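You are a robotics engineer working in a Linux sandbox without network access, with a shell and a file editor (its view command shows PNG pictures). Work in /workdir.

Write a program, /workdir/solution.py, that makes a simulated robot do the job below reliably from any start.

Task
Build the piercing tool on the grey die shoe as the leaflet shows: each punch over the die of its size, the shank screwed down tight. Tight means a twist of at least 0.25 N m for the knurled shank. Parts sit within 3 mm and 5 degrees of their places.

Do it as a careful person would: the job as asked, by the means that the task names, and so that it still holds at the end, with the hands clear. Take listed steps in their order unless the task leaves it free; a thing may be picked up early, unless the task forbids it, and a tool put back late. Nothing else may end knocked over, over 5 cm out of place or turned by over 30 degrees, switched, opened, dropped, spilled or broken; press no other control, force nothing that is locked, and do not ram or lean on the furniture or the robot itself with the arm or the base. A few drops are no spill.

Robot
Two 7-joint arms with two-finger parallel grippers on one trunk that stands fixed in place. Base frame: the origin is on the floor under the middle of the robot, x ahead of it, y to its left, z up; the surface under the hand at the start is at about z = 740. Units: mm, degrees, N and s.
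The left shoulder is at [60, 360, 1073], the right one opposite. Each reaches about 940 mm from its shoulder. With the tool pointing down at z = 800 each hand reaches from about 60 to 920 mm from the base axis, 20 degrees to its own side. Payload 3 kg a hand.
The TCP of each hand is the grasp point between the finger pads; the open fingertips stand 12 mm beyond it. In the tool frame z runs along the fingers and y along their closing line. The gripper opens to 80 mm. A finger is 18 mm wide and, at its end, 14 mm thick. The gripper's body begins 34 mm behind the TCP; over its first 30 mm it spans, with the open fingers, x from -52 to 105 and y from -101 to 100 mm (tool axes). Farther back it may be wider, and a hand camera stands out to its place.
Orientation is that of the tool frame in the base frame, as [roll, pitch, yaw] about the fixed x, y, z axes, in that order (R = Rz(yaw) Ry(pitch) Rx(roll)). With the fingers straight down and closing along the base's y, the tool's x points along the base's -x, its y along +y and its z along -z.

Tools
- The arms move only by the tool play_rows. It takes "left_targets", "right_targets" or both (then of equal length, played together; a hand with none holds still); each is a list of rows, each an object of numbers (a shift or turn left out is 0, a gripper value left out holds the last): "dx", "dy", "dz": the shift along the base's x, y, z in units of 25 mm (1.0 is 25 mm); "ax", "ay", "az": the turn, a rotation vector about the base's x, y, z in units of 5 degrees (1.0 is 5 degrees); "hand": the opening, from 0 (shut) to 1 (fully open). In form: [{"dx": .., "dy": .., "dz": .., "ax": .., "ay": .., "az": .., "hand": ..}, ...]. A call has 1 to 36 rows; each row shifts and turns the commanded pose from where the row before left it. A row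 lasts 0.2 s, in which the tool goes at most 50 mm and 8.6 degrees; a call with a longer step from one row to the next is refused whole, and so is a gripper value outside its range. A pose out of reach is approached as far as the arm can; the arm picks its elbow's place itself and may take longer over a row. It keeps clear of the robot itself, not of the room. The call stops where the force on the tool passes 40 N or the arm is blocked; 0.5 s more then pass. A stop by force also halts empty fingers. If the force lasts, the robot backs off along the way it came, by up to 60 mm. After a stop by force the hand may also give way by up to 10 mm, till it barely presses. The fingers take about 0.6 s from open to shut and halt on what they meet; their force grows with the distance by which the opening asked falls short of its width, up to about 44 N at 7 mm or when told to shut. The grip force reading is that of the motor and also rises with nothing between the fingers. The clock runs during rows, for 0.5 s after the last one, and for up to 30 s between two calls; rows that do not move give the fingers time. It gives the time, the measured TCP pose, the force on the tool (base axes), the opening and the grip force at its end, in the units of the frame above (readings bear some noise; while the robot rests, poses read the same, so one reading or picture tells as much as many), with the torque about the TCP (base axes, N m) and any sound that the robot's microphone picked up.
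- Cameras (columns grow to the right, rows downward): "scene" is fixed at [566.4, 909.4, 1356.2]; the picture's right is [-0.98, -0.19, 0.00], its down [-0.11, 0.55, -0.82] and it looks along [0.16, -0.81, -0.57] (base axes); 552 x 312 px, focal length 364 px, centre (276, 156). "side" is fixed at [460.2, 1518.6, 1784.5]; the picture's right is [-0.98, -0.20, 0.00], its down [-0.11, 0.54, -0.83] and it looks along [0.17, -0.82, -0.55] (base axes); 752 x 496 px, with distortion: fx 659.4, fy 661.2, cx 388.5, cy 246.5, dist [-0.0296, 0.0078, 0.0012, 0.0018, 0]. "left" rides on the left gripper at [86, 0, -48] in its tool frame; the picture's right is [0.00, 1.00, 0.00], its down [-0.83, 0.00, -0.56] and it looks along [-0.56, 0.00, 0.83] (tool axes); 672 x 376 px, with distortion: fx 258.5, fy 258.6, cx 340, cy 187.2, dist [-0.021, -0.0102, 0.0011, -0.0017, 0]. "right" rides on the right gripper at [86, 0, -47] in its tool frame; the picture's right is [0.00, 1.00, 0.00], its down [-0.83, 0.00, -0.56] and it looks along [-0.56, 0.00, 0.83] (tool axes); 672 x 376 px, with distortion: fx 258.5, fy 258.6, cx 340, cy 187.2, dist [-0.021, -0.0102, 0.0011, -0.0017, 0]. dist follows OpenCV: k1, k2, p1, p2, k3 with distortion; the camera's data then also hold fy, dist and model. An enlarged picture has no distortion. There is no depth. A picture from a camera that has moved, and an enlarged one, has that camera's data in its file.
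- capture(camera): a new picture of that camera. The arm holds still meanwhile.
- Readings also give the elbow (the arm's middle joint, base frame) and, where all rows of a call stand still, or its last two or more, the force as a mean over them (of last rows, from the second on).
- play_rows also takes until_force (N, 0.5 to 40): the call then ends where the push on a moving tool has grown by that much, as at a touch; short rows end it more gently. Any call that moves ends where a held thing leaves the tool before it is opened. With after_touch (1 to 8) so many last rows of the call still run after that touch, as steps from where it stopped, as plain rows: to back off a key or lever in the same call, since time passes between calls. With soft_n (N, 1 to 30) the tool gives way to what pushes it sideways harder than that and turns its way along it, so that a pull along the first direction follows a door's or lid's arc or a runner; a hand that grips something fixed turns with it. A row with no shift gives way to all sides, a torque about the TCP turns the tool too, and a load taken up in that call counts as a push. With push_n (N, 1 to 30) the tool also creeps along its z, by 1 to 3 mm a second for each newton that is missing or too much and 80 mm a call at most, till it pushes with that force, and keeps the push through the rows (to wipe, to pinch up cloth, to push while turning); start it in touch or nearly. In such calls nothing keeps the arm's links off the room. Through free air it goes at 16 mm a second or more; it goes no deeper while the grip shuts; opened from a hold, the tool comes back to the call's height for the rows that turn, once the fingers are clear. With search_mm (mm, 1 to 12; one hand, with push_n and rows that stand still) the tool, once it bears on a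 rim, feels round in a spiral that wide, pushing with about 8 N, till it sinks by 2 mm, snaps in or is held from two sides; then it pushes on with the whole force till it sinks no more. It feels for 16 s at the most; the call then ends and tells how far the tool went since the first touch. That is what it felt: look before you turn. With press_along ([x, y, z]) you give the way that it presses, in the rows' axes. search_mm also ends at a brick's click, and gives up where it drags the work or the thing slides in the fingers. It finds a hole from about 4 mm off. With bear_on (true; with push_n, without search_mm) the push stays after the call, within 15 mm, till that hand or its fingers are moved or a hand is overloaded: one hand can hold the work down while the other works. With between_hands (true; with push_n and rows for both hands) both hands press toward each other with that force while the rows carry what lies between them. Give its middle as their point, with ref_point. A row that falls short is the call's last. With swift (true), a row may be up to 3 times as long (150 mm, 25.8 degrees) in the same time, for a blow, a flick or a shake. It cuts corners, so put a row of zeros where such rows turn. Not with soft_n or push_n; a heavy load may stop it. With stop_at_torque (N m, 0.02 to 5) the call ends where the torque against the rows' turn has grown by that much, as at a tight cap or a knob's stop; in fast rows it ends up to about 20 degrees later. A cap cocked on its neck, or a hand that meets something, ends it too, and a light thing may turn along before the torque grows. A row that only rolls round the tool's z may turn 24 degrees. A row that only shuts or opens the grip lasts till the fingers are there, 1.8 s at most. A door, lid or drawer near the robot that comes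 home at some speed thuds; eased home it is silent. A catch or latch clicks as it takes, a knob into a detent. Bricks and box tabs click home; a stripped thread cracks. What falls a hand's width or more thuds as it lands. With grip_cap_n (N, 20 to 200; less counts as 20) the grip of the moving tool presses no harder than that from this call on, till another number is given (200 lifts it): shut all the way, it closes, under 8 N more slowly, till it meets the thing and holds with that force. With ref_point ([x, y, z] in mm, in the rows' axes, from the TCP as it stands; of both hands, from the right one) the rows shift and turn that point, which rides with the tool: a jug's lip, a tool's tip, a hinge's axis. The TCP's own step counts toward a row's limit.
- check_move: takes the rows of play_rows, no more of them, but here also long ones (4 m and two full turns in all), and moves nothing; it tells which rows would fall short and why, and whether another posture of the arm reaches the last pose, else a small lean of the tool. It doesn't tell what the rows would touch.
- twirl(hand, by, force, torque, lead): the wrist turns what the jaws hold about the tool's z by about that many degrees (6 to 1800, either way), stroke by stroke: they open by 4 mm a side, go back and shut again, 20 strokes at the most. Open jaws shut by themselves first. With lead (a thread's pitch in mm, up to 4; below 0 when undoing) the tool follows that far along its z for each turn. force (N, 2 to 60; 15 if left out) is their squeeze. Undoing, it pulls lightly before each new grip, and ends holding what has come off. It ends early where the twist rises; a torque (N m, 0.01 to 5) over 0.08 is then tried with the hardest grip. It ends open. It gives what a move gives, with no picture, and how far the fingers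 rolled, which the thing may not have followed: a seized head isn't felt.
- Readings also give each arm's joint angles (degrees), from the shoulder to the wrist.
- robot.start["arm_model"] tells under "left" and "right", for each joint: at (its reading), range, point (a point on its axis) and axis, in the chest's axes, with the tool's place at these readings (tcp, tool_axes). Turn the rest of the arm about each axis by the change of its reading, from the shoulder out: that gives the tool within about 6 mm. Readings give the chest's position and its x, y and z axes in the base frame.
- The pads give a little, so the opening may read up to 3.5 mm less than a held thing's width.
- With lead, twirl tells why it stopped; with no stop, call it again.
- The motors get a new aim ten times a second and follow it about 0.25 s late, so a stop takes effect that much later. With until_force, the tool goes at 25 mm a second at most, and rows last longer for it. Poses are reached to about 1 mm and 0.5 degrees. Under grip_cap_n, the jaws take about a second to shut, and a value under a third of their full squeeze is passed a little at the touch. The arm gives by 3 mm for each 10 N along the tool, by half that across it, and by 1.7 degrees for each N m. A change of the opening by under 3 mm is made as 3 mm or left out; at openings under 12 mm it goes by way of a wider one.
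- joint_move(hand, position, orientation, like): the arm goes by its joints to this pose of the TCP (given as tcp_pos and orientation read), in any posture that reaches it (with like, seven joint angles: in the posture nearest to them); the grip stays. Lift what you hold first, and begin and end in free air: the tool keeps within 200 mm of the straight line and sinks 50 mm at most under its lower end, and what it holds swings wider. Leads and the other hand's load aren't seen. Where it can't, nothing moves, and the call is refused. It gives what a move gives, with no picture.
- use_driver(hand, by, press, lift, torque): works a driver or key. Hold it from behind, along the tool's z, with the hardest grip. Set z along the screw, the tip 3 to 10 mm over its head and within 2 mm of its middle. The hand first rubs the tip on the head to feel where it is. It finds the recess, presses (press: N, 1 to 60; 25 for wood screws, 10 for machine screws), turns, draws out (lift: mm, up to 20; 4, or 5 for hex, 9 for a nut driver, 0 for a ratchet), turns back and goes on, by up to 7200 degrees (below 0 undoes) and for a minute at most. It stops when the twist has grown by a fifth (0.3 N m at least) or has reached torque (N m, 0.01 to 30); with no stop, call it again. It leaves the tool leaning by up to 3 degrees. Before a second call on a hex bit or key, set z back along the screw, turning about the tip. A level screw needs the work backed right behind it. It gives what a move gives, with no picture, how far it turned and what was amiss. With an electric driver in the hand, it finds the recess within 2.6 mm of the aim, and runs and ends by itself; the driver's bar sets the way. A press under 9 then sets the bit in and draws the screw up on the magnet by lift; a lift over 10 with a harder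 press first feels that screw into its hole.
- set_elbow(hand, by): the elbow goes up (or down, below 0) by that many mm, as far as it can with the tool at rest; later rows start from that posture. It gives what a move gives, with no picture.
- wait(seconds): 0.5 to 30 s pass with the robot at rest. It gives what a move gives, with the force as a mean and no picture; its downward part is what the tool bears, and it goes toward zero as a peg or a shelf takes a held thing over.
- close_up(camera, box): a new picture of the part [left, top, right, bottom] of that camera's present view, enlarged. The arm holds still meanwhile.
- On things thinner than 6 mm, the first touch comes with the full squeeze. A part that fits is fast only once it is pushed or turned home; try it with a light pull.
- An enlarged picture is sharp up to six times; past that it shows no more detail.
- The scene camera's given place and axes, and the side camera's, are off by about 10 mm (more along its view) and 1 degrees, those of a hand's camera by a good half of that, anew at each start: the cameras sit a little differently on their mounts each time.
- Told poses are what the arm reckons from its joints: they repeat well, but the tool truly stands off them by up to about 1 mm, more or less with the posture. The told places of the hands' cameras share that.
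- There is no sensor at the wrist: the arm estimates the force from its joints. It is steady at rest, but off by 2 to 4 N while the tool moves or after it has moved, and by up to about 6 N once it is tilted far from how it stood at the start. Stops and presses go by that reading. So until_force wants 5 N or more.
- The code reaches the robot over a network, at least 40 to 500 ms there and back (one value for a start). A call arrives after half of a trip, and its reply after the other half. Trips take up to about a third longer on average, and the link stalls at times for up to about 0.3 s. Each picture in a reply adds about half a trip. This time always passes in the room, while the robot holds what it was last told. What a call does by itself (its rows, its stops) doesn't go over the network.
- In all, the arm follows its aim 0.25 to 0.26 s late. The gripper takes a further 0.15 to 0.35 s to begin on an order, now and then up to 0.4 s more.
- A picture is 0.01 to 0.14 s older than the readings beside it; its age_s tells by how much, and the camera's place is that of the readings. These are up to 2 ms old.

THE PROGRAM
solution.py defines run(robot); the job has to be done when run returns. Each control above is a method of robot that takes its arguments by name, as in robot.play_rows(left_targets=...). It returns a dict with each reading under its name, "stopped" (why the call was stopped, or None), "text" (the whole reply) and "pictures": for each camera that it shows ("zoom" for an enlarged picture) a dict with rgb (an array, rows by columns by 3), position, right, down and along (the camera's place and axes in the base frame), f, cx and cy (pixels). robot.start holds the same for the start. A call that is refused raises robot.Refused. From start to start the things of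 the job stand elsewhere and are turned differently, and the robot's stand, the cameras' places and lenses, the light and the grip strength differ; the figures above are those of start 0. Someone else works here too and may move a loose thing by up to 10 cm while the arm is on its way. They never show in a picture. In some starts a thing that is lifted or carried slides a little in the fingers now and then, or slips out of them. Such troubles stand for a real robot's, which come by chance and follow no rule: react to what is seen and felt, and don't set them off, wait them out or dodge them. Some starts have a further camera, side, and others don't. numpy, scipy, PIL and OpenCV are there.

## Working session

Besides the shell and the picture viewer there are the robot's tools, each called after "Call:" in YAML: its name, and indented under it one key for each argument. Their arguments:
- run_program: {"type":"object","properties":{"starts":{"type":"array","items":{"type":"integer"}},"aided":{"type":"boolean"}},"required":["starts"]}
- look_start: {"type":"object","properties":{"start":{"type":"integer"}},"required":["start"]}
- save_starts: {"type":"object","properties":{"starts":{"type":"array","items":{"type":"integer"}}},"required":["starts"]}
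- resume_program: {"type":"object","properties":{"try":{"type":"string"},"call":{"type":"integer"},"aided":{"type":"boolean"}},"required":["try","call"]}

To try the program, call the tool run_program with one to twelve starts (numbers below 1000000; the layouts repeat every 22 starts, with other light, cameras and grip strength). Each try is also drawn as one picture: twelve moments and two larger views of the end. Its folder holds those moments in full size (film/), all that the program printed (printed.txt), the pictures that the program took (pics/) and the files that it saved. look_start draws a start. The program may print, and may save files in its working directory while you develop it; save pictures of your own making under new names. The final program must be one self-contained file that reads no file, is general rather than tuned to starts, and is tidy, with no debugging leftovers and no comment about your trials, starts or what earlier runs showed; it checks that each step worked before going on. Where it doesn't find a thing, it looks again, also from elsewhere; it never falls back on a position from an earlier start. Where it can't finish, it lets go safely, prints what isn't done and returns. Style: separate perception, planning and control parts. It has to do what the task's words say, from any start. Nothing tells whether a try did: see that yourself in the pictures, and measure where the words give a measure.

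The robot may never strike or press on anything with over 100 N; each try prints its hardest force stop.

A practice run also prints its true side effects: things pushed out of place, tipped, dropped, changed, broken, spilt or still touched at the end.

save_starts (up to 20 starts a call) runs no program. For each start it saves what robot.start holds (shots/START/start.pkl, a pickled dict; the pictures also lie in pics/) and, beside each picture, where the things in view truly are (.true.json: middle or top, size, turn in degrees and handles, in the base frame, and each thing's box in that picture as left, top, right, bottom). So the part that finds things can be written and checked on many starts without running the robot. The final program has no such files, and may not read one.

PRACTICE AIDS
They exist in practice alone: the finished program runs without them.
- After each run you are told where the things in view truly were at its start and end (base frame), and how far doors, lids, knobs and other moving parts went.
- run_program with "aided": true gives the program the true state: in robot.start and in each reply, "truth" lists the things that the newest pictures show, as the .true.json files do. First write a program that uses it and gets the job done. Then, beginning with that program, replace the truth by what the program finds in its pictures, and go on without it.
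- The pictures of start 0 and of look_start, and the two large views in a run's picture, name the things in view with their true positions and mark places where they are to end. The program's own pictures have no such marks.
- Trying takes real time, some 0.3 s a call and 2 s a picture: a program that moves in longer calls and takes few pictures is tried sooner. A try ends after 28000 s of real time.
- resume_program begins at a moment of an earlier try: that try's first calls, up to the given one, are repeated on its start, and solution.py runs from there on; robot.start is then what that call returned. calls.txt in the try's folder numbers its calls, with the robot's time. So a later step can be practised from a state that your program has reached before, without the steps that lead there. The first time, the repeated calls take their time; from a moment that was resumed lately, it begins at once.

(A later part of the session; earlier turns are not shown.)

```bash
cd /workdir && cat src/c_vision.py
```

```text
# ----------------------------------------------------------------------------------------------
# Perception: fitting shapes to the edges in a picture
# ----------------------------------------------------------------------------------------------

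class View:
    """A picture and the pose of its camera, corrected by what is known of the camera's mount."""

    def __init__(self, picture, mount=np.eye(4), wood=None):
        self.rgb = np.ascontiguousarray(picture["rgb"])
        axes = np.stack([picture["right"], picture["down"], picture["along"]], 1)
        u, _, vt = np.linalg.svd(axes)
        self.told = frame(picture["position"], u @ vt)
        self.pose = self.told @ mount
        self.focal = np.array([picture["f"], picture.get("fy", picture["f"])], float)
        self.centre = np.array([picture["cx"], picture["cy"]], float) - 0.5
        self.dist = picture.get("dist")
        self.size = np.array(self.rgb.shape[1::-1])
        self.wood, self.tool, self.screens = wood, None, []
        self._slopes = {}

    @property
    def eye(self):
        return self.pose[:3, 3]

    def project(self, points, pose=None):
        local = apply(inverse(self.pose if pose is None else pose), points)
        xy = local[..., :2] / np.maximum(local[..., 2:], 1.0)
        if self.dist is not None:
            k1, k2, p1, p2, k3 = self.dist
            x, y = np.clip(xy[..., 0], -1.7, 1.7), np.clip(xy[..., 1], -1.1, 1.1)
            r2 = x * x + y * y
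            gain = 1 + r2 * (k1 + r2 * (k2 + r2 * k3))
            xy = np.stack([x * gain + 2 * p1 * x * y + p2 * (r2 + 2 * x * x),
                           y * gain + p1 * (r2 + 2 * y * y) + 2 * p2 * x * y], -1)
        return xy * self.focal + self.centre

    def scale(self, point):
        """Pixels to the millimetre at this point."""
        return self.focal[0] / max(apply(inverse(self.pose), point)[2], 1.0)

    def inside(self, pixels, margin=2):
        return ((pixels >= margin) & (pixels <= self.size - 1 - margin)).all(-1)

    def sees(self, points, others=()):
        seen = self.inside(self.project(points))
        for body in itertools.chain(self.screens, others):
            seen &= ~body.blocks(points, self.eye)
        return seen

    def colours(self, points):
        return sample(self.rgb, self.project(points)).astype(np.float32)

    def slopes(self, blur):
        """The structure tensor (xx, xy, yy) of the colours, in units of the picture's grain."""
        if blur not in self._slopes:
            tone = cv2.GaussianBlur(np.sqrt(self.rgb.astype(np.float32) + 8), (0, 0), blur)
            dx, dy = (cv2.Scharr(tone, -1, a, 1 - a, scale=1 / 32) for a in (1, 0))
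            tensor = np.dstack([(dx * dx).sum(2), (dx * dy).sum(2), (dy * dy).sum(2)])
            grain = np.median(tensor[..., 0] + tensor[..., 2]) + (0.02 / blur) ** 2
            self._slopes[blur] = (tensor / grain).astype(np.float32)
        return self._slopes[blur]

    def edge_strength(self, pixels, normals, blur):
        """How steeply the colour changes across a line through each pixel, and not along it."""
        xx, xy, yy = np.moveaxis(sample(self.slopes(blur), pixels), -1, 0)
        nx, ny = normals[..., 0], normals[..., 1]
        across = xx * nx * nx + 2 * xy * nx * ny + yy * ny * ny
        steep = np.sqrt(np.maximum(across, 0)) - 1.5 * np.sqrt(np.maximum(xx + yy - across, 0))
        return np.maximum(steep, 0) * self.inside(pixels)


def sample(image, pixels):
    flat = np.asarray(pixels, np.float32).reshape(-1, 2)
    count = len(flat)
    padded = np.zeros((-(-max(count, 1) // 1024) * 1024, 2), np.float32)
    padded[:count] = flat
    values = cv2.remap(image, padded.reshape(-1, 1024, 2), None, cv2.INTER_LINEAR,
                       borderMode=cv2.BORDER_REPLICATE)
    return values.reshape(len(padded), -1)[:count].reshape(np.shape(pixels)[:-1] + image.shape[2:])


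def credit(strength):
    """How much an edge of this strength counts, from 0 to 1."""
    return strength ** 2 / (strength ** 2 + 9.0)


def outline(view, shape, pose, others=()):
    """The shape's edge points in sight (in its own frame), and their normals in the picture."""
    edges = shape.edges(apply(inverse(pose), view.eye))
    edges = edges[view.sees(apply(pose, edges[:, :3]), others)]
    step = view.project(apply(pose, edges[:, :3] + 0.1 * edges[:, 3:])) - view.project(apply(pose, edges[:, :3]))
    return edges[:, :3], unit(step[:, ::-1] * [1, -1])


def nudged(pose, change, pivot):
    """The pose shifted by change[:3] and turned by change[3:] about the pivot (base axes)."""
    rotation = turn(change[3:])
    return frame(pivot + change[:3] - rotation @ pivot, rotation) @ pose


@dataclass
class Match:
    pose: np.ndarray
    score: float
    count: int = 0
    spread: np.ndarray = None


def sweep(view, shape, poses, shifts, others=(), keep=3):
    """The best of all these poses under all these shifts, judged by the edges under the outline."""
    step = np.sort(np.linalg.norm(shifts - shifts[0], axis=1))[min(1, len(shifts) - 1)]
    blur = float(np.clip(round(0.5 * step * view.scale(poses[0][:3, 3])), 1, 4))
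    found = []
    for pose in poses:
        points, normals = outline(view, shape, pose, others)
        if len(points) < 15:
            continue
        some = np.linspace(0, len(points) - 1, min(len(points), 160)).astype(int)
        pixels = view.project(apply(pose, points[some])[None] + shifts[:, None])
        strength = view.edge_strength(pixels, normals[some][None], blur)
        scores = (strength / (strength + 8)).mean(1)
        for _ in range(keep):
            best = scores.argmax()
            found.append(Match(shifted(pose, shifts[best]), float(scores[best])))
            scores[np.linalg.norm(shifts - shifts[best], axis=1) < 2.5 * step] = -1
    return sorted(found, key=lambda match: -match.score)[:keep]


def grid(*axes):
    """All shifts along the given (direction, reach, step) axes."""
    shifts = np.zeros((1, 3))
    for direction, reach, step in axes:
        count = int(round(reach / step))
        along = np.arange(-count, count + 1)[:, None] * step * np.asarray(direction, float)
        shifts = (shifts[:, None] + along[None]).reshape(-1, 3)
    return shifts


def level_grid(reach, step):
    return grid(((1, 0, 0), reach, step), ((0, 1, 0), reach, step))


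def edge_candidates(view, pixels, normals, reach):
    """Offsets and credits of the edges that cross each normal within the reach."""
    t = np.arange(-math.ceil(reach) - 1, math.ceil(reach) + 1.1, 0.5)
    strength = view.edge_strength(pixels[:, None] + t[:, None] * normals[:, None], normals[:, None], 1.0)
    before, here, after = strength[:, :-2], strength[:, 1:-1], strength[:, 2:]
    peak = (here > before) & (here >= after)
    offsets = t[1:-1] + 0.25 * (before - after) / np.minimum(before - 2 * here + after, -1e-6) * peak
    return offsets, credit(here) * peak * (0.5 + 0.5 * here / (here.max(1, keepdims=True) + 1e-6))


def refine(views, shape, start, doubt, others=(), prior=None, reach=1.5):
    """Pulls the shape's outline onto the edges in the views.

    doubt is the 6 x 6 covariance of the prior pose's shift and turn about the shape's middle.
    """
    prior = start if prior is None else prior
    middle = np.array([0, 0, shape.height / 2])
    stiffness = np.linalg.inv(doubt)
    pose, score, count, normal_matrix = start, 0.0, 0, stiffness
    for widths in ((0.6, 0.45, 0.35, 0.25), (0.3, 0.2, 0.12), (0.0, 0.0, 0.0)):
        pivot, rows = apply(pose, middle), []
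        for view in views:
            points, normals = outline(view, shape, pose, others)
            pixels = view.project(apply(pose, points))
            slope = np.stack([((view.project(apply(nudged(pose, 0.01 * axis, pivot), points)) - pixels)
                               * normals).sum(1) / 0.01 for axis in np.eye(6)], 1)
            span = max(reach * view.scale(pivot), 2.5)
            rows.append((slope, span) + edge_candidates(view, pixels, normals, span))
        count = sum(len(row[0]) for row in rows)
        if count < 15:
            return Match(start, 0.0, count, doubt)
        strayed = np.r_[pivot - apply(prior, middle), turn_vector(pose[:3, :3] @ prior[:3, :3].T)]
        change = np.zeros(6)
        for width in np.repeat(widths, 2):
            normal_matrix, pull, score = stiffness.copy(), -stiffness @ strayed, 0.0
            for slope, span, offsets, credits in rows:
                sigma = max(width * span, 0.9)
                miss = offsets - (slope @ change)[:, None]
                weights = credits * np.exp(-0.5 * (miss / sigma) ** 2)
                total = weights.sum(1)
                aim = (weights * offsets).sum(1) / (total + 1e-9)
                trust = total / (total + 0.25) / (4 * sigma ** 2)
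                normal_matrix += slope.T @ (slope * trust[:, None])
                pull += slope.T @ (aim * trust)
                score += weights.max(1).sum() / count
            change = np.linalg.solve(normal_matrix, pull)
        pose = nudged(pose, change, pivot)
    return Match(pose, float(score), count, np.linalg.inv(normal_matrix))


def doubt_of(shift, spin, axes=np.eye(3)):
    """A covariance from the doubts in shift (mm) and turn (degrees) along the given axes."""
    both = np.kron(np.eye(2), axes)
    return both @ np.diag(np.r_[shift, spin].astype(float) ** 2) @ both.T


def locate(view, shape, poses, shifts, doubt, others=(), keep=3):
    """The best match of the shape near the given poses."""
    matches = [refine([view], shape, rough.pose, doubt, others)
               for rough in sweep(view, shape, poses, shifts, others, keep)]
    return max(matches, key=lambda match: match.score, default=Match(poses[0], 0.0, 0, doubt))
```

```bash
cd /workdir && cat src/d_finding.py
```

```text
# ----------------------------------------------------------------------------------------------
# Perception: finding the things on the bench
# ----------------------------------------------------------------------------------------------

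WORK_AREA = ((480, 1020), (-520, 640))
CELL = 1.5
SIGHT = 300


def tones(rgb):
    logs = np.log(np.asarray(rgb, np.float32) + 6)
    return np.stack([logs[..., 0] - logs[..., 1], logs[..., 2] - logs[..., 1], logs[..., 1]], -1)


def wood_tone(view):
    """The tone of the table, which stands in for a white balance."""
    found = tones(cv2.blur(view.rgb, (5, 5))).reshape(-1, 3)
    woody = (found[:, 0] > 0.03) & (found[:, 0] < 0.45) & (found[:, 1] < -0.18) & (found[:, 1] > -0.6)
    return np.median(found[woody] if woody.sum() > 1000 else found, axis=0)


def spot(view, kind, foot_height, count=4):
    """Rough poses at which the view shows a face of the kind's colour and outline, best first."""
    shape = kind.shape
    xs, ys = (np.arange(low, high, CELL) for low, high in WORK_AREA)
    cells = np.stack(np.broadcast_arrays(xs[:, None], ys[None], foot_height + shape.height), -1)
    alike = kind.tint.likeness(tones(view.colours(cells)) - view.wood) * view.inside(view.project(cells))
    half = math.ceil((shape.radius + 6) / CELL)
    x, y = np.mgrid[-half:half + 1, -half:half + 1] * CELL
    yaws = [0] if shape.round else np.arange(0, 180, 5)
    scores = []
    for yaw in yaws:
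        c, s = math.cos(math.radians(yaw)), math.sin(math.radians(yaw))
        face = shape.on_face(c * x + s * y, c * y - s * x)
        around = shape.on_face(c * x + s * y, c * y - s * x, inset=-6) & ~face
        kernel = face / face.sum() - 0.7 * around / around.sum()
        scores.append(cv2.filter2D(alike.astype(np.float32), -1, kernel.astype(np.float32)))
    best, best_yaw, found = np.max(scores, 0), np.argmax(scores, 0), []
    while len(found) < count and best.max() > 0.15:
        i, j = np.unravel_index(best.argmax(), best.shape)
        found.append(upright([xs[i], ys[j], foot_height], yaws[best_yaw[i, j]]))
        best[np.hypot(xs[:, None] - xs[i], ys[None] - ys[j]) < shape.radius + 6] = 0
    return found


def face_likeness(view, kind, pose, others=()):
    """How much of the face that is in sight has the kind's colour."""
    shape = kind.shape
    x, y = np.mgrid[-1:1:41j, -1:1:41j] * shape.radius
    on = shape.on_face(x, y, inset=0.8)
    points = apply(pose, np.stack([x[on], y[on], np.full(on.sum(), shape.height)], 1))
    points = points[view.sees(points, others)]
    if len(points) < 0.2 * on.sum():
        return 0.0
    return float(kind.tint.likeness(tones(view.colours(points)) - view.wood).mean())


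def spun(pose, angle):
    return pose @ upright([0, 0, 0], angle)


def fit_upright(view, kind, rough, reach, others=(), lift=0.6):
    """Fits the kind, standing upright, within the reach of a rough pose and lift of its height.

    A plate is tried both ways round.
    """
    shape = kind.shape
    doubt = doubt_of([reach, reach, lift], [0.15 + lift / 6] * 2 + [3])
    spins = [0] if shape.round else np.linspace(-1, 1, 2 * math.ceil(reach / 4) + 1) * min(reach / 2, 6)
    ray = unit(view.eye - rough[:3, 3])
    poses = [shifted(spun(rough, spin), ray * depth) for spin in spins
             for depth in ([0] if lift < 3 else [-1.5 * lift, 0, 1.5 * lift])]
    match = locate(view, shape, poses, level_grid(reach, 1.0), doubt, others)
    ways = [match.pose] if shape.round else [match.pose, spun(match.pose, 180)]
    return max((refine([view], shape, pose, doubt, others) for pose in ways), key=lambda m: m.score)


def recognise(view, kind, rough, reach, others=(), lift=0.6):
    """Like fit_upright, but the score also counts the colour of the face."""
    match = fit_upright(view, kind, rough, reach, others, lift)
    match.score *= min(1.0, face_likeness(view, kind, match.pose, others) / 0.5)
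    return match


def find_guide(view, thing, others):
    """Fits a plate that cannot be far from where it is thought to be."""
    return locate(view, thing.kind.shape, [thing.pose], level_grid(2, 0.5), doubt_of([2, 2, 1.5], [0.3, 0.3, 0.6]), others)


def fit_held(view, kind, held):
    """Fits a part between the jaws, where it may have slid along them or swung about their line."""
    axes = view.tool[:3, :3]
    steady = refine([view], kind.shape, view.tool @ held, doubt_of([1, 0.5, 1], [0.3, 1.5, 0.3], axes))
    poses = [view.tool @ frame(rotation=turn([0, swing, 0])) @ held for swing in range(-20, 21, 4)]
    shifts = grid((axes[:, 0], 10, 1.0), (axes[:, 2], 10, 1.0))
    moved = locate(view, kind.shape, poses, shifts, doubt_of([3, 0.5, 3], [0.5, 4, 0.5], axes), keep=4)
    return moved if moved.score > steady.score + 0.05 else steady


def apparent_move(view, shape, before, after):
    """How far the shape's outline is seen to move from one pose to the other, across the sight lines."""
    points, normals = outline(view, shape, before)
    move = view.project(apply(after, points)) - view.project(apply(before, points))
    return float(np.sqrt(np.mean((move * normals).sum(1) ** 2))) / view.scale(before[:3, 3])


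def grounded(view, pose, point, height):
    """The pose, stood upright and slid along the sight line till its point is at that height."""
    seen = apply(pose, point)
    seen = view.eye + (seen - view.eye) * (height - view.eye[2]) / (seen[2] - view.eye[2])
    return upright(seen, yaw_of(pose)) @ frame(-np.asarray(point, float))


@dataclass
class Sighting:
    side: str
    told: np.ndarray        # the camera's pose as the arm tells it
    seen: np.ndarray        # the shoe's pose in the camera's frame
    weight: np.ndarray      # whitens an error of that pose


def sighting_of(side, view, match):
    spread = match.spread + doubt_of([0.35] * 3, [0.12] * 3)
    return Sighting(side, view.told, inverse(view.pose) @ match.pose, np.linalg.cholesky(np.linalg.inv(spread)).T)


def calibrate(sightings):
    """The shoe's pose and the true mounts of the hand cameras that best explain the sightings."""
    middle = [0, 0, SHOE.shape.height / 2]

    def unpack(x):
        mounts = {side: frame(x[i:i + 3], turn(x[i + 3:i + 6])) for side, i in (("left", 4), ("right", 10))}
        return upright(x[:3], x[3]), mounts

    def errors(x):
        shoe, mounts = unpack(x)
        found = [[(x[2] - TABLE_HEIGHT) / 0.4], x[4:] / np.tile([4, 4, 7, 0.6, 0.6, 0.6], 2)]
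        for sighting in sightings:
            seen = sighting.told @ mounts[sighting.side] @ sighting.seen
            spin = turn_vector(seen[:3, :3] @ shoe[:3, :3].T)
            found.append(sighting.weight @ np.r_[apply(seen, middle) - apply(shoe, middle), spin])
        return np.concatenate(found)

    first = sightings[0].told @ sightings[0].seen
    start = np.r_[first[:2, 3], TABLE_HEIGHT, yaw_of(first), np.zeros(12)]
    return unpack(least_squares(errors, start, loss="soft_l1", f_scale=2.0).x)


class Eye:
    """The camera on one hand."""

    def __init__(self, robot, arm):
        self.robot, self.arm, self.side = robot, arm, arm.side
        self.lens = View(robot.start["pictures"][self.side])
        self.on_tool = inverse(arm.pose) @ self.lens.told
        self.mount = np.eye(4)
        self.wood = wood_tone(self.lens)

    def view_of(self, picture):
        view = View(picture, self.mount, self.wood)
        view.tool = view.told @ inverse(self.on_tool)
        view.screens = [Body(finger_solids(self.arm.width, padding=1.5), view.tool)]
        return view

    def wide(self):
        return self.view_of(self.robot.capture(camera=self.side)["pictures"][self.side])

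    def close(self, shape, pose, margin):
        """A picture of the shape at this pose and of the margin round it, at up to 4 px a mm."""
        camera = self.arm.pose @ self.on_tool @ self.mount
        pixels = self.lens.project(apply(pose, shape.hull), camera)
        scale = self.lens.focal[0] / max(apply(inverse(camera), pose[:3, 3])[2], 30)
        extent = np.ptp(pixels, axis=0) + 2 * margin * scale
        size = self.lens.size * min(1.0, max(*(extent / self.lens.size), scale / 4, 1 / 6))
        corner = np.clip((pixels.min(0) + pixels.max(0) - size) / 2, 0, self.lens.size - size)
        box = [float(np.floor(edge)) for edge in (*corner, *(corner + size))]
        return self.view_of(self.robot.close_up(camera=self.side, box=box)["pictures"]["zoom"])

    def viewpoint(self, point, rotation, distance):
        """The tool's pose at which the camera looks at the point from that distance."""
        return frame(point - rotation @ apply(self.on_tool, [0, 0, distance]), rotation)


def look_for(eye, bench, thing, view):
    """The pose of a thing that the view shows standing on the table, or None."""
    kind, others = thing.kind, bench.screens(but=thing)
    height = bench.level + kind.stand
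    for rough in spot(view, kind, height):
        if abs(rough[1, 3] - view.eye[1]) > SIGHT:
            continue
        if any(other.body.distance(apply(rough, [0, 0, kind.shape.height - 2])) < 3 for other in bench.known(but=thing)):
            continue
        close = eye.close(kind.shape, rough, 25)
        match = recognise(close, kind, rough, 14, others)
        if match.score > kind.sure:
            return grounded(close, match.pose, [0, 0, kind.shape.height], height + kind.shape.height)
    return None


def look_again(eye, thing, reach, others):
    """The exact pose of a thing that stands within the reach of where it was seen, or None."""
    kind, top = thing.kind, [0, 0, thing.kind.shape.height]
    view = eye.close(kind.shape, thing.pose, reach + 6)
    match = fit_upright(view, kind, thing.pose, reach, others)
    pose = grounded(view, match.pose, top, apply(thing.pose, top)[2])
    if kind.shape.round:
        pose = frame(pose[:3, 3], thing.pose[:3, :3])
    return pose if match.score > kind.sure and gap_between(pose, thing.pose)[1] < 6 else None


def offset_of_mouth(eye, berth, hold, bench):
    """How far the hole of a berth is seen beside the place where it was thought to be."""
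    guide = berth.guide
    view = eye.close(guide.kind.shape, guide.pose, 6)
    match = find_guide(view, guide, bench.screens(but=guide) + [Body(hold.kind.shape.solids, view.tool @ hold.pose)])
    if match.score < guide.kind.sure:
        return np.zeros(3)
    hole = apply(inverse(guide.pose), berth.mouth)
    return apply(grounded(view, match.pose, hole, berth.mouth[2]), hole) - berth.mouth


def look_in_rack(eye, bench, view):
    """Notes which of the missing pillars and punches stands in each slot of the rack."""
    for along in RACK_SLOTS:
        slot = bench.rack.pose @ frame([along, 0, PILLAR.stand])
        wanted = {thing.kind: thing for thing in bench.missing() if thing.kind.stand == PILLAR.stand}
        taken = any(np.linalg.norm(thing.pose[:3, 3] - slot[:3, 3]) < 10 for thing in bench.known())
        if taken or not wanted or not view.sees(apply(slot, PILLAR.shape.hull)).all():
            continue
        close = eye.close(PILLAR.shape, slot, 10)
        matches = {kind: fit_upright(close, kind, slot, 3, bench.screens()) for kind in wanted}
        kind = max(matches, key=lambda kind: matches[kind].score)
        if matches[kind].score > 1.2 * kind.sure:
            top = kind.shape.height
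            wanted[kind].pose = grounded(close, matches[kind].pose, [0, 0, top], slot[2, 3] + top)


def look_round(eye, bench):
    """Notes every missing thing that can be made out from where the camera stands."""
    view = eye.wide()
    for thing in sorted(bench.missing(), key=lambda thing: -thing.kind.shape.radius):
        if thing.kind.stand != PILLAR.stand:
            thing.pose = look_for(eye, bench, thing, view)
        if thing.kind is SHANK and bench.holder is None:
            bench.holder = thing.pose
    if bench.rack.pose is not None:
        look_in_rack(eye, bench, view)
```

```bash
cd /workdir && cat src/e_planning.py src/f_control.py
```

```text
# ----------------------------------------------------------------------------------------------
# Planning: what an arm reaches, and how a hand takes and places a part
# ----------------------------------------------------------------------------------------------

FINGERS_DOWN = np.diag([-1.0, 1.0, -1.0])
FINGERTIP, FINGER_HALF_WIDTH = 12.0, 9.0
FINGER = [(9, 0, 14.5, -8, 12), (10, 3, 20, -16, -8), (11, 5, 28, -34, -16)]
PALM = [Box((-22, -101, -100), (22, 101, -34)), Box((-52, -17, -80), (-22, 17, -37)),
        Box((22, -8, -90), (50, 8, -60)), Box((50, -8, -75), (70, 8, -48)), Box((70, -24, -72), (105, 24, -34))]
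RELEASE = 8
TWISTS = np.arange(-190, 91, 10)
TILTS = (0, 8, 16, 22, 28, 33, 38, 43, 48)


class Trouble(Exception):
    """A step did not go as it should."""


def finger_solids(opening, padding=0.0):
    boxes = []
    for half_width, inner, outer, back, front in FINGER:
        for side in (-1, 1):
            ys = sorted(side * (opening / 2 + y) for y in (inner - padding / 3, outer + padding))
            boxes.append(Box((-half_width - padding, ys[0], back - padding), (half_width + padding, ys[1], front)))
    return boxes


@functools.cache
def hand_skin(opening):
    return np.vstack([box.skin(4.5) for box in finger_solids(opening)] + [box.skin(8) for box in PALM])


def attitude(heading, tilt):
    """The tool's rotation: a heading of 0 has the camera at the robot's side, a tilt raises it."""
    return turn([0, 0, heading]) @ turn([0, tilt, 0]) @ FINGERS_DOWN


def heading_of(tool):
    return math.degrees(math.atan2(-tool[0, 1], tool[1, 1]))


def lowest_edge(tool):
    """The middle of the shut fingertips' lowest edge or face, in the tool's frame."""
    return np.array([-FINGER_HALF_WIDTH * np.clip(tool[2, 0] / 0.08, -1, 1), 0, FINGERTIP])


def finger_drop(tool):
    """How far the fingertips reach below the TCP."""
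    return FINGERTIP * abs(tool[2, 2]) + FINGER_HALF_WIDTH * abs(tool[2, 0])


class Reach:
    """Where one arm can put its tool."""

    STRETCH, WRIST_OFFSET, HAND_LENGTH = 719.3, 88.0, 207.0

    def __init__(self, start, side):
        self.sign = 1 if side == "left" else -1
        self.shoulder = np.add(start["chest position"], start["arm_model"][side]["point"][0])

    def azimuth(self, position):
        return math.degrees(math.atan2(position[1] - self.shoulder[1], position[0] - self.shoulder[0]))

    def twist(self, tool):
        """About the angle of the arm's last joint."""
        return wrap(self.sign * (heading_of(tool) - self.azimuth(tool[:3, 3])) + 45) - 45

    def stance(self, position, twist, tilt):
        return frame(position, attitude(self.azimuth(position) + self.sign * twist, tilt))

    def spare(self, tool):
        """By how much the arm could stretch farther."""
        axis = tool[:3, 2]
        way = self.shoulder - (tool[:3, 3] - self.HAND_LENGTH * axis)
        along = way @ axis
        return self.STRETCH - math.hypot(along, np.linalg.norm(way - along * axis) - self.WRIST_OFFSET)

    def strain(self, tool, rise=0.0):
        """The cost of working at this pose and up to that far over it; infinite if out of reach."""
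        spare = min(self.spare(tool), self.spare(raised(tool, rise)))
        twist = self.twist(tool)
        if spare < 3 or not TWISTS[0] - 3 < twist < TWISTS[-1] + 5:
            return math.inf
        lean = tool[:2, 2]
        askew = np.linalg.norm(lean - np.linalg.norm(lean) * unit(tool[:2, 3] - self.shoulder[:2]))
        return 1.5 * max(0, 16 - spare) + 0.2 * max(0, abs(twist + 50) - 125) + 0.01 * abs(twist) + 25 * askew

    def path(self, start, end, pace):
        """The poses of the rows from start to end, drawn in where they would be out of reach."""
        headings = [self.azimuth(pose[:3, 3]) + self.sign * self.twist(pose) for pose in (start, end)]
        leans = [turn([0, 0, -heading]) @ pose[:3, :3] for heading, pose in zip(headings, (start, end))]
        lean = turn_vector(leans[1] @ leans[0].T)
        spare = min(10, self.spare(start) - 0.5, self.spare(end) - 0.5)
        count = math.ceil(max(np.linalg.norm(end[:3, 3] - start[:3, 3]) / pace, 1,
                              (abs(headings[1] - headings[0]) + np.linalg.norm(lean) / 2) / 8))
        while True:
            poses = [start]
            for part in np.arange(1, count + 1) / count:
                rotation = turn([0, 0, np.interp(part, [0, 1], headings)]) @ turn(part * lean) @ leans[0]
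                pose = frame(start[:3, 3] + part * (end[:3, 3] - start[:3, 3]), rotation)
                while self.spare(pose) < spare:
                    pose[:2, 3] += 0.5 * unit(self.shoulder[:2] - pose[:2, 3])
                poses.append(pose)
            if all(shift <= pace + 1 and spin < 8.3 for shift, spin in map(gap_between, poses, poses[1:])):
                return poses[1:]
            count += 1


def crowding(tool, opening, bench, obstacles):
    """The cost of having the hand here among the obstacles; infinite if it would touch one."""
    points = apply(tool, hand_skin(opening))
    far_side = max([body.pose[0, 3] for body in obstacles] + [tool[0, 3]]) + 30
    beyond = (points[:, 0] - far_side - (points[:, 2] - bench.level)).max()
    points = points[points[:, 2] < bench.skyline() + 10]
    if not len(points):
        return 0.0
    near = [body for body in obstacles if np.linalg.norm(body.pose[:2, 3] - tool[:2, 3]) < 230]
    gap = min([body.distance(points).min() for body in near] + [points[:, 2].min() - bench.level + 3])
    return math.inf if gap < 0.5 else 30 / gap + 0.4 * max(0, beyond)


def lowest_hold(berth, tool):
    """The tool's pose over a berth at which the part is in as far as the fingers can take it."""
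    return raised(tool, berth.pressed * max(0, berth.mouth[2] + finger_drop(tool) - tool[2, 3]))


def plan_placing(reach, kind, held, berth, bench, obstacles):
    """The cost and the tool's pose of the best way to hold the part in its berth."""
    best = (math.inf, None)
    for spin in range(0, 360, 10) if kind.shape.round else [0]:
        tool = spun(berth.pose, spin) @ inverse(held)
        cost = reach.strain(tool, berth.depth + 20)
        if berth.screw:
            cost = max(cost, reach.strain(spun(berth.pose, spin - berth.screw) @ inverse(held)))
        if cost < best[0]:
            lowest = raised(lowest_hold(berth, tool), 5 * berth.pressed)
            cost += crowding(lowest, kind.width + RELEASE, bench, obstacles)
            best = min(best, (cost, tool), key=lambda option: option[0])
    return best


@dataclass
class Grasp:
    cost: float
    arm: object = None
    thing: Thing = None
    tool: np.ndarray = None
    opening: float = None


def holds_of(reach, thing):
    """Ways to hold an upright part: (cost, tool poses that hold it alike)."""
    kind = thing.kind
    if kind.shape.round:
        point = apply(thing.pose, [0, 0, kind.grip])
        return [(0.6 * tilt, [reach.stance(point, twist, tilt) for twist in TWISTS]) for tilt in TILTS]
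    return [(0.8 * abs(tilt) + 0.3 * abs(along), [thing.pose @ frame([along, 0, kind.grip], attitude(heading, tilt))])
            for heading in (0, 180) for tilt in (0, -6, 6, -12, 12) for along in (0, -14, 14, -7, 7)]


def plan_grasp(arms, things, berth, bench):
    """The best arm, part and grasp to fill the berth."""
    best = Grasp(math.inf)
    for arm, thing in itertools.product(arms, things):
        obstacles = bench.obstacles(but=thing)
        for cost, tools in sorted(holds_of(arm.reach, thing), key=lambda hold: hold[0]):
            tools = [(arm.reach.strain(tool, 60), tool) for tool in tools]
            if cost + min(strain for strain, _ in tools) >= best.cost:
                continue
            held = inverse(tools[0][1]) @ thing.pose
            cost += plan_placing(arm.reach, thing.kind, held, berth, bench, obstacles)[0]
            for (strain, tool), (play, risk) in itertools.product(tools, ((14, 0), (10, 3), (6, 8))):
                if cost + strain + risk < best.cost:
                    opening = thing.kind.width + play
                    total = cost + strain + risk + crowding(tool, opening, bench, obstacles)
                    best = min(best, Grasp(total, arm, thing, tool, opening), key=lambda grasp: grasp.cost)
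    if best.arm is None:
        raise Trouble(f"no hand can take the {things[0].kind.name} to its place")
    return best


# ----------------------------------------------------------------------------------------------
# Control: moving an arm and its jaws
# ----------------------------------------------------------------------------------------------

STILL = {"dx": 0.0}
MOST_ROWS, FULL_OPENING = 36, 80.0


class Link:
    """Passes orders to the robot and keeps its newest readings."""

    def __init__(self, robot):
        self.robot, self.readings = robot, robot.start

    def order(self, control, **arguments):
        try:
            self.readings = getattr(self.robot, control)(**arguments)
        except self.robot.Refused as refusal:
            raise Trouble(f"the robot refused an order: {refusal}") from refusal
        return self.readings


def row_between(start, end):
    shift = (end[:3, 3] - start[:3, 3]) / 25
    spin = turn_vector(end[:3, :3] @ start[:3, :3].T) / 5
    return dict(zip(("dx", "dy", "dz", "ax", "ay", "az"), map(float, (*shift, *spin))))


class Arm:
    def __init__(self, link, side):
        self.link, self.side = link, side
        self.reach = Reach(link.readings, side)

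    def reading(self, name):
        return np.array(self.link.readings[f"{self.side}_{name}"], float)

    @property
    def pose(self):
        rotation = Rotation.from_euler("xyz", self.reading("orientation"), degrees=True)
        return frame(self.reading("tcp_pos"), rotation.as_matrix())

    @property
    def height(self):
        return self.reading("tcp_pos")[2]

    @property
    def width(self):
        return float(self.reading("grip_width"))

    def play(self, rows, **options):
        return self.link.order("play_rows", **{f"{self.side}_targets": rows}, **options)

    def move(self, *targets, pace=35, opening=None, **options):
        """Goes straight from target to target; it is trouble if the arm is stopped or falls short."""
        poses = [self.pose]
        for target in targets:
            if max(gap_between(poses[-1], target)) > 0.05:
                poses += self.reach.path(poses[-1], target, pace) + [target]
        rows = list(map(row_between, poses, poses[1:])) or [dict(STILL)]
        if opening is not None:
            rows[0]["hand"] = opening / FULL_OPENING
        for first in range(0, len(rows), MOST_ROWS):
            reply = self.play(rows[first:first + MOST_ROWS], **options)
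            if reply["stopped"]:
                raise Trouble(f"the {self.side} arm was stopped: {reply['stopped']}")
        shift, spin = gap_between(self.pose, targets[-1])
        if shift > 6 or spin > 4:
            raise Trouble(f"the {self.side} arm fell short by {shift:.0f} mm and {spin:.0f} degrees")

    def travel(self, target, ceiling, opening=None):
        """Goes up, across at no less than that height of the TCP, and down to the target."""
        up, over = (raised(pose, max(0, ceiling - pose[2, 3])) for pose in (self.pose, target))
        self.move(up, over, target, opening=opening)

    def settle(self, target, within=0.35):
        for _ in range(4):
            shift, spin = gap_between(self.pose, target)
            if shift < 2 * within and spin < within and np.linalg.norm((self.pose - target)[:2, 3]) < within:
                break
            self.move(target, pace=10)

    def set_jaws(self, opening):
        self.play([{"hand": opening / FULL_OPENING}, STILL, STILL])

    def push(self, force, distance=0.0):
        """Creeps down by about that distance, giving way sideways, till it bears with that force."""
        rows = [STILL] * int(min(MOST_ROWS, 7 + distance / 2.2))
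        self.play(rows, push_n=float(np.clip(force, 1, 30)), press_along=[0, 0, -1], soft_n=2)

    def feel_for_hole(self, force, within):
        self.play([STILL] * 4, push_n=float(np.clip(force, 1, 30)), press_along=[0, 0, -1], search_mm=within)

    def twirl(self, angle, torque):
        """Screws in what stands between the jaws; tells whether the twist rose to that torque."""
        reply = self.link.order("twirl", hand=self.side, by=angle, force=20, torque=torque, lead=THREAD_PITCH)
        return "torque asked for" in (reply["stopped"] or "")

    def screw_on(self, angle, force):
        """Turns the hand clockwise about the vertical while it bears down with that force."""
        count = math.ceil(angle / 5)
        self.play([{"az": -angle / count / 5}] * count, push_n=float(force), press_along=[0, 0, -1], soft_n=2)

    def wring(self, torque):
        """Grips, turns clockwise bit by bit up to that torque and lets go; gives the torque reached."""
        opening = self.width
        self.set_jaws(0)
        idle, peak = self.reading("moment")[2], -math.inf
        for _ in range(6):
            self.play([{"az": -0.25}] * 2)
            peak = max(peak, self.reading("moment")[2])
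            if peak - idle > torque:
                break
        self.set_jaws(opening)
        return peak - (idle + self.reading("moment")[2]) / 2
```

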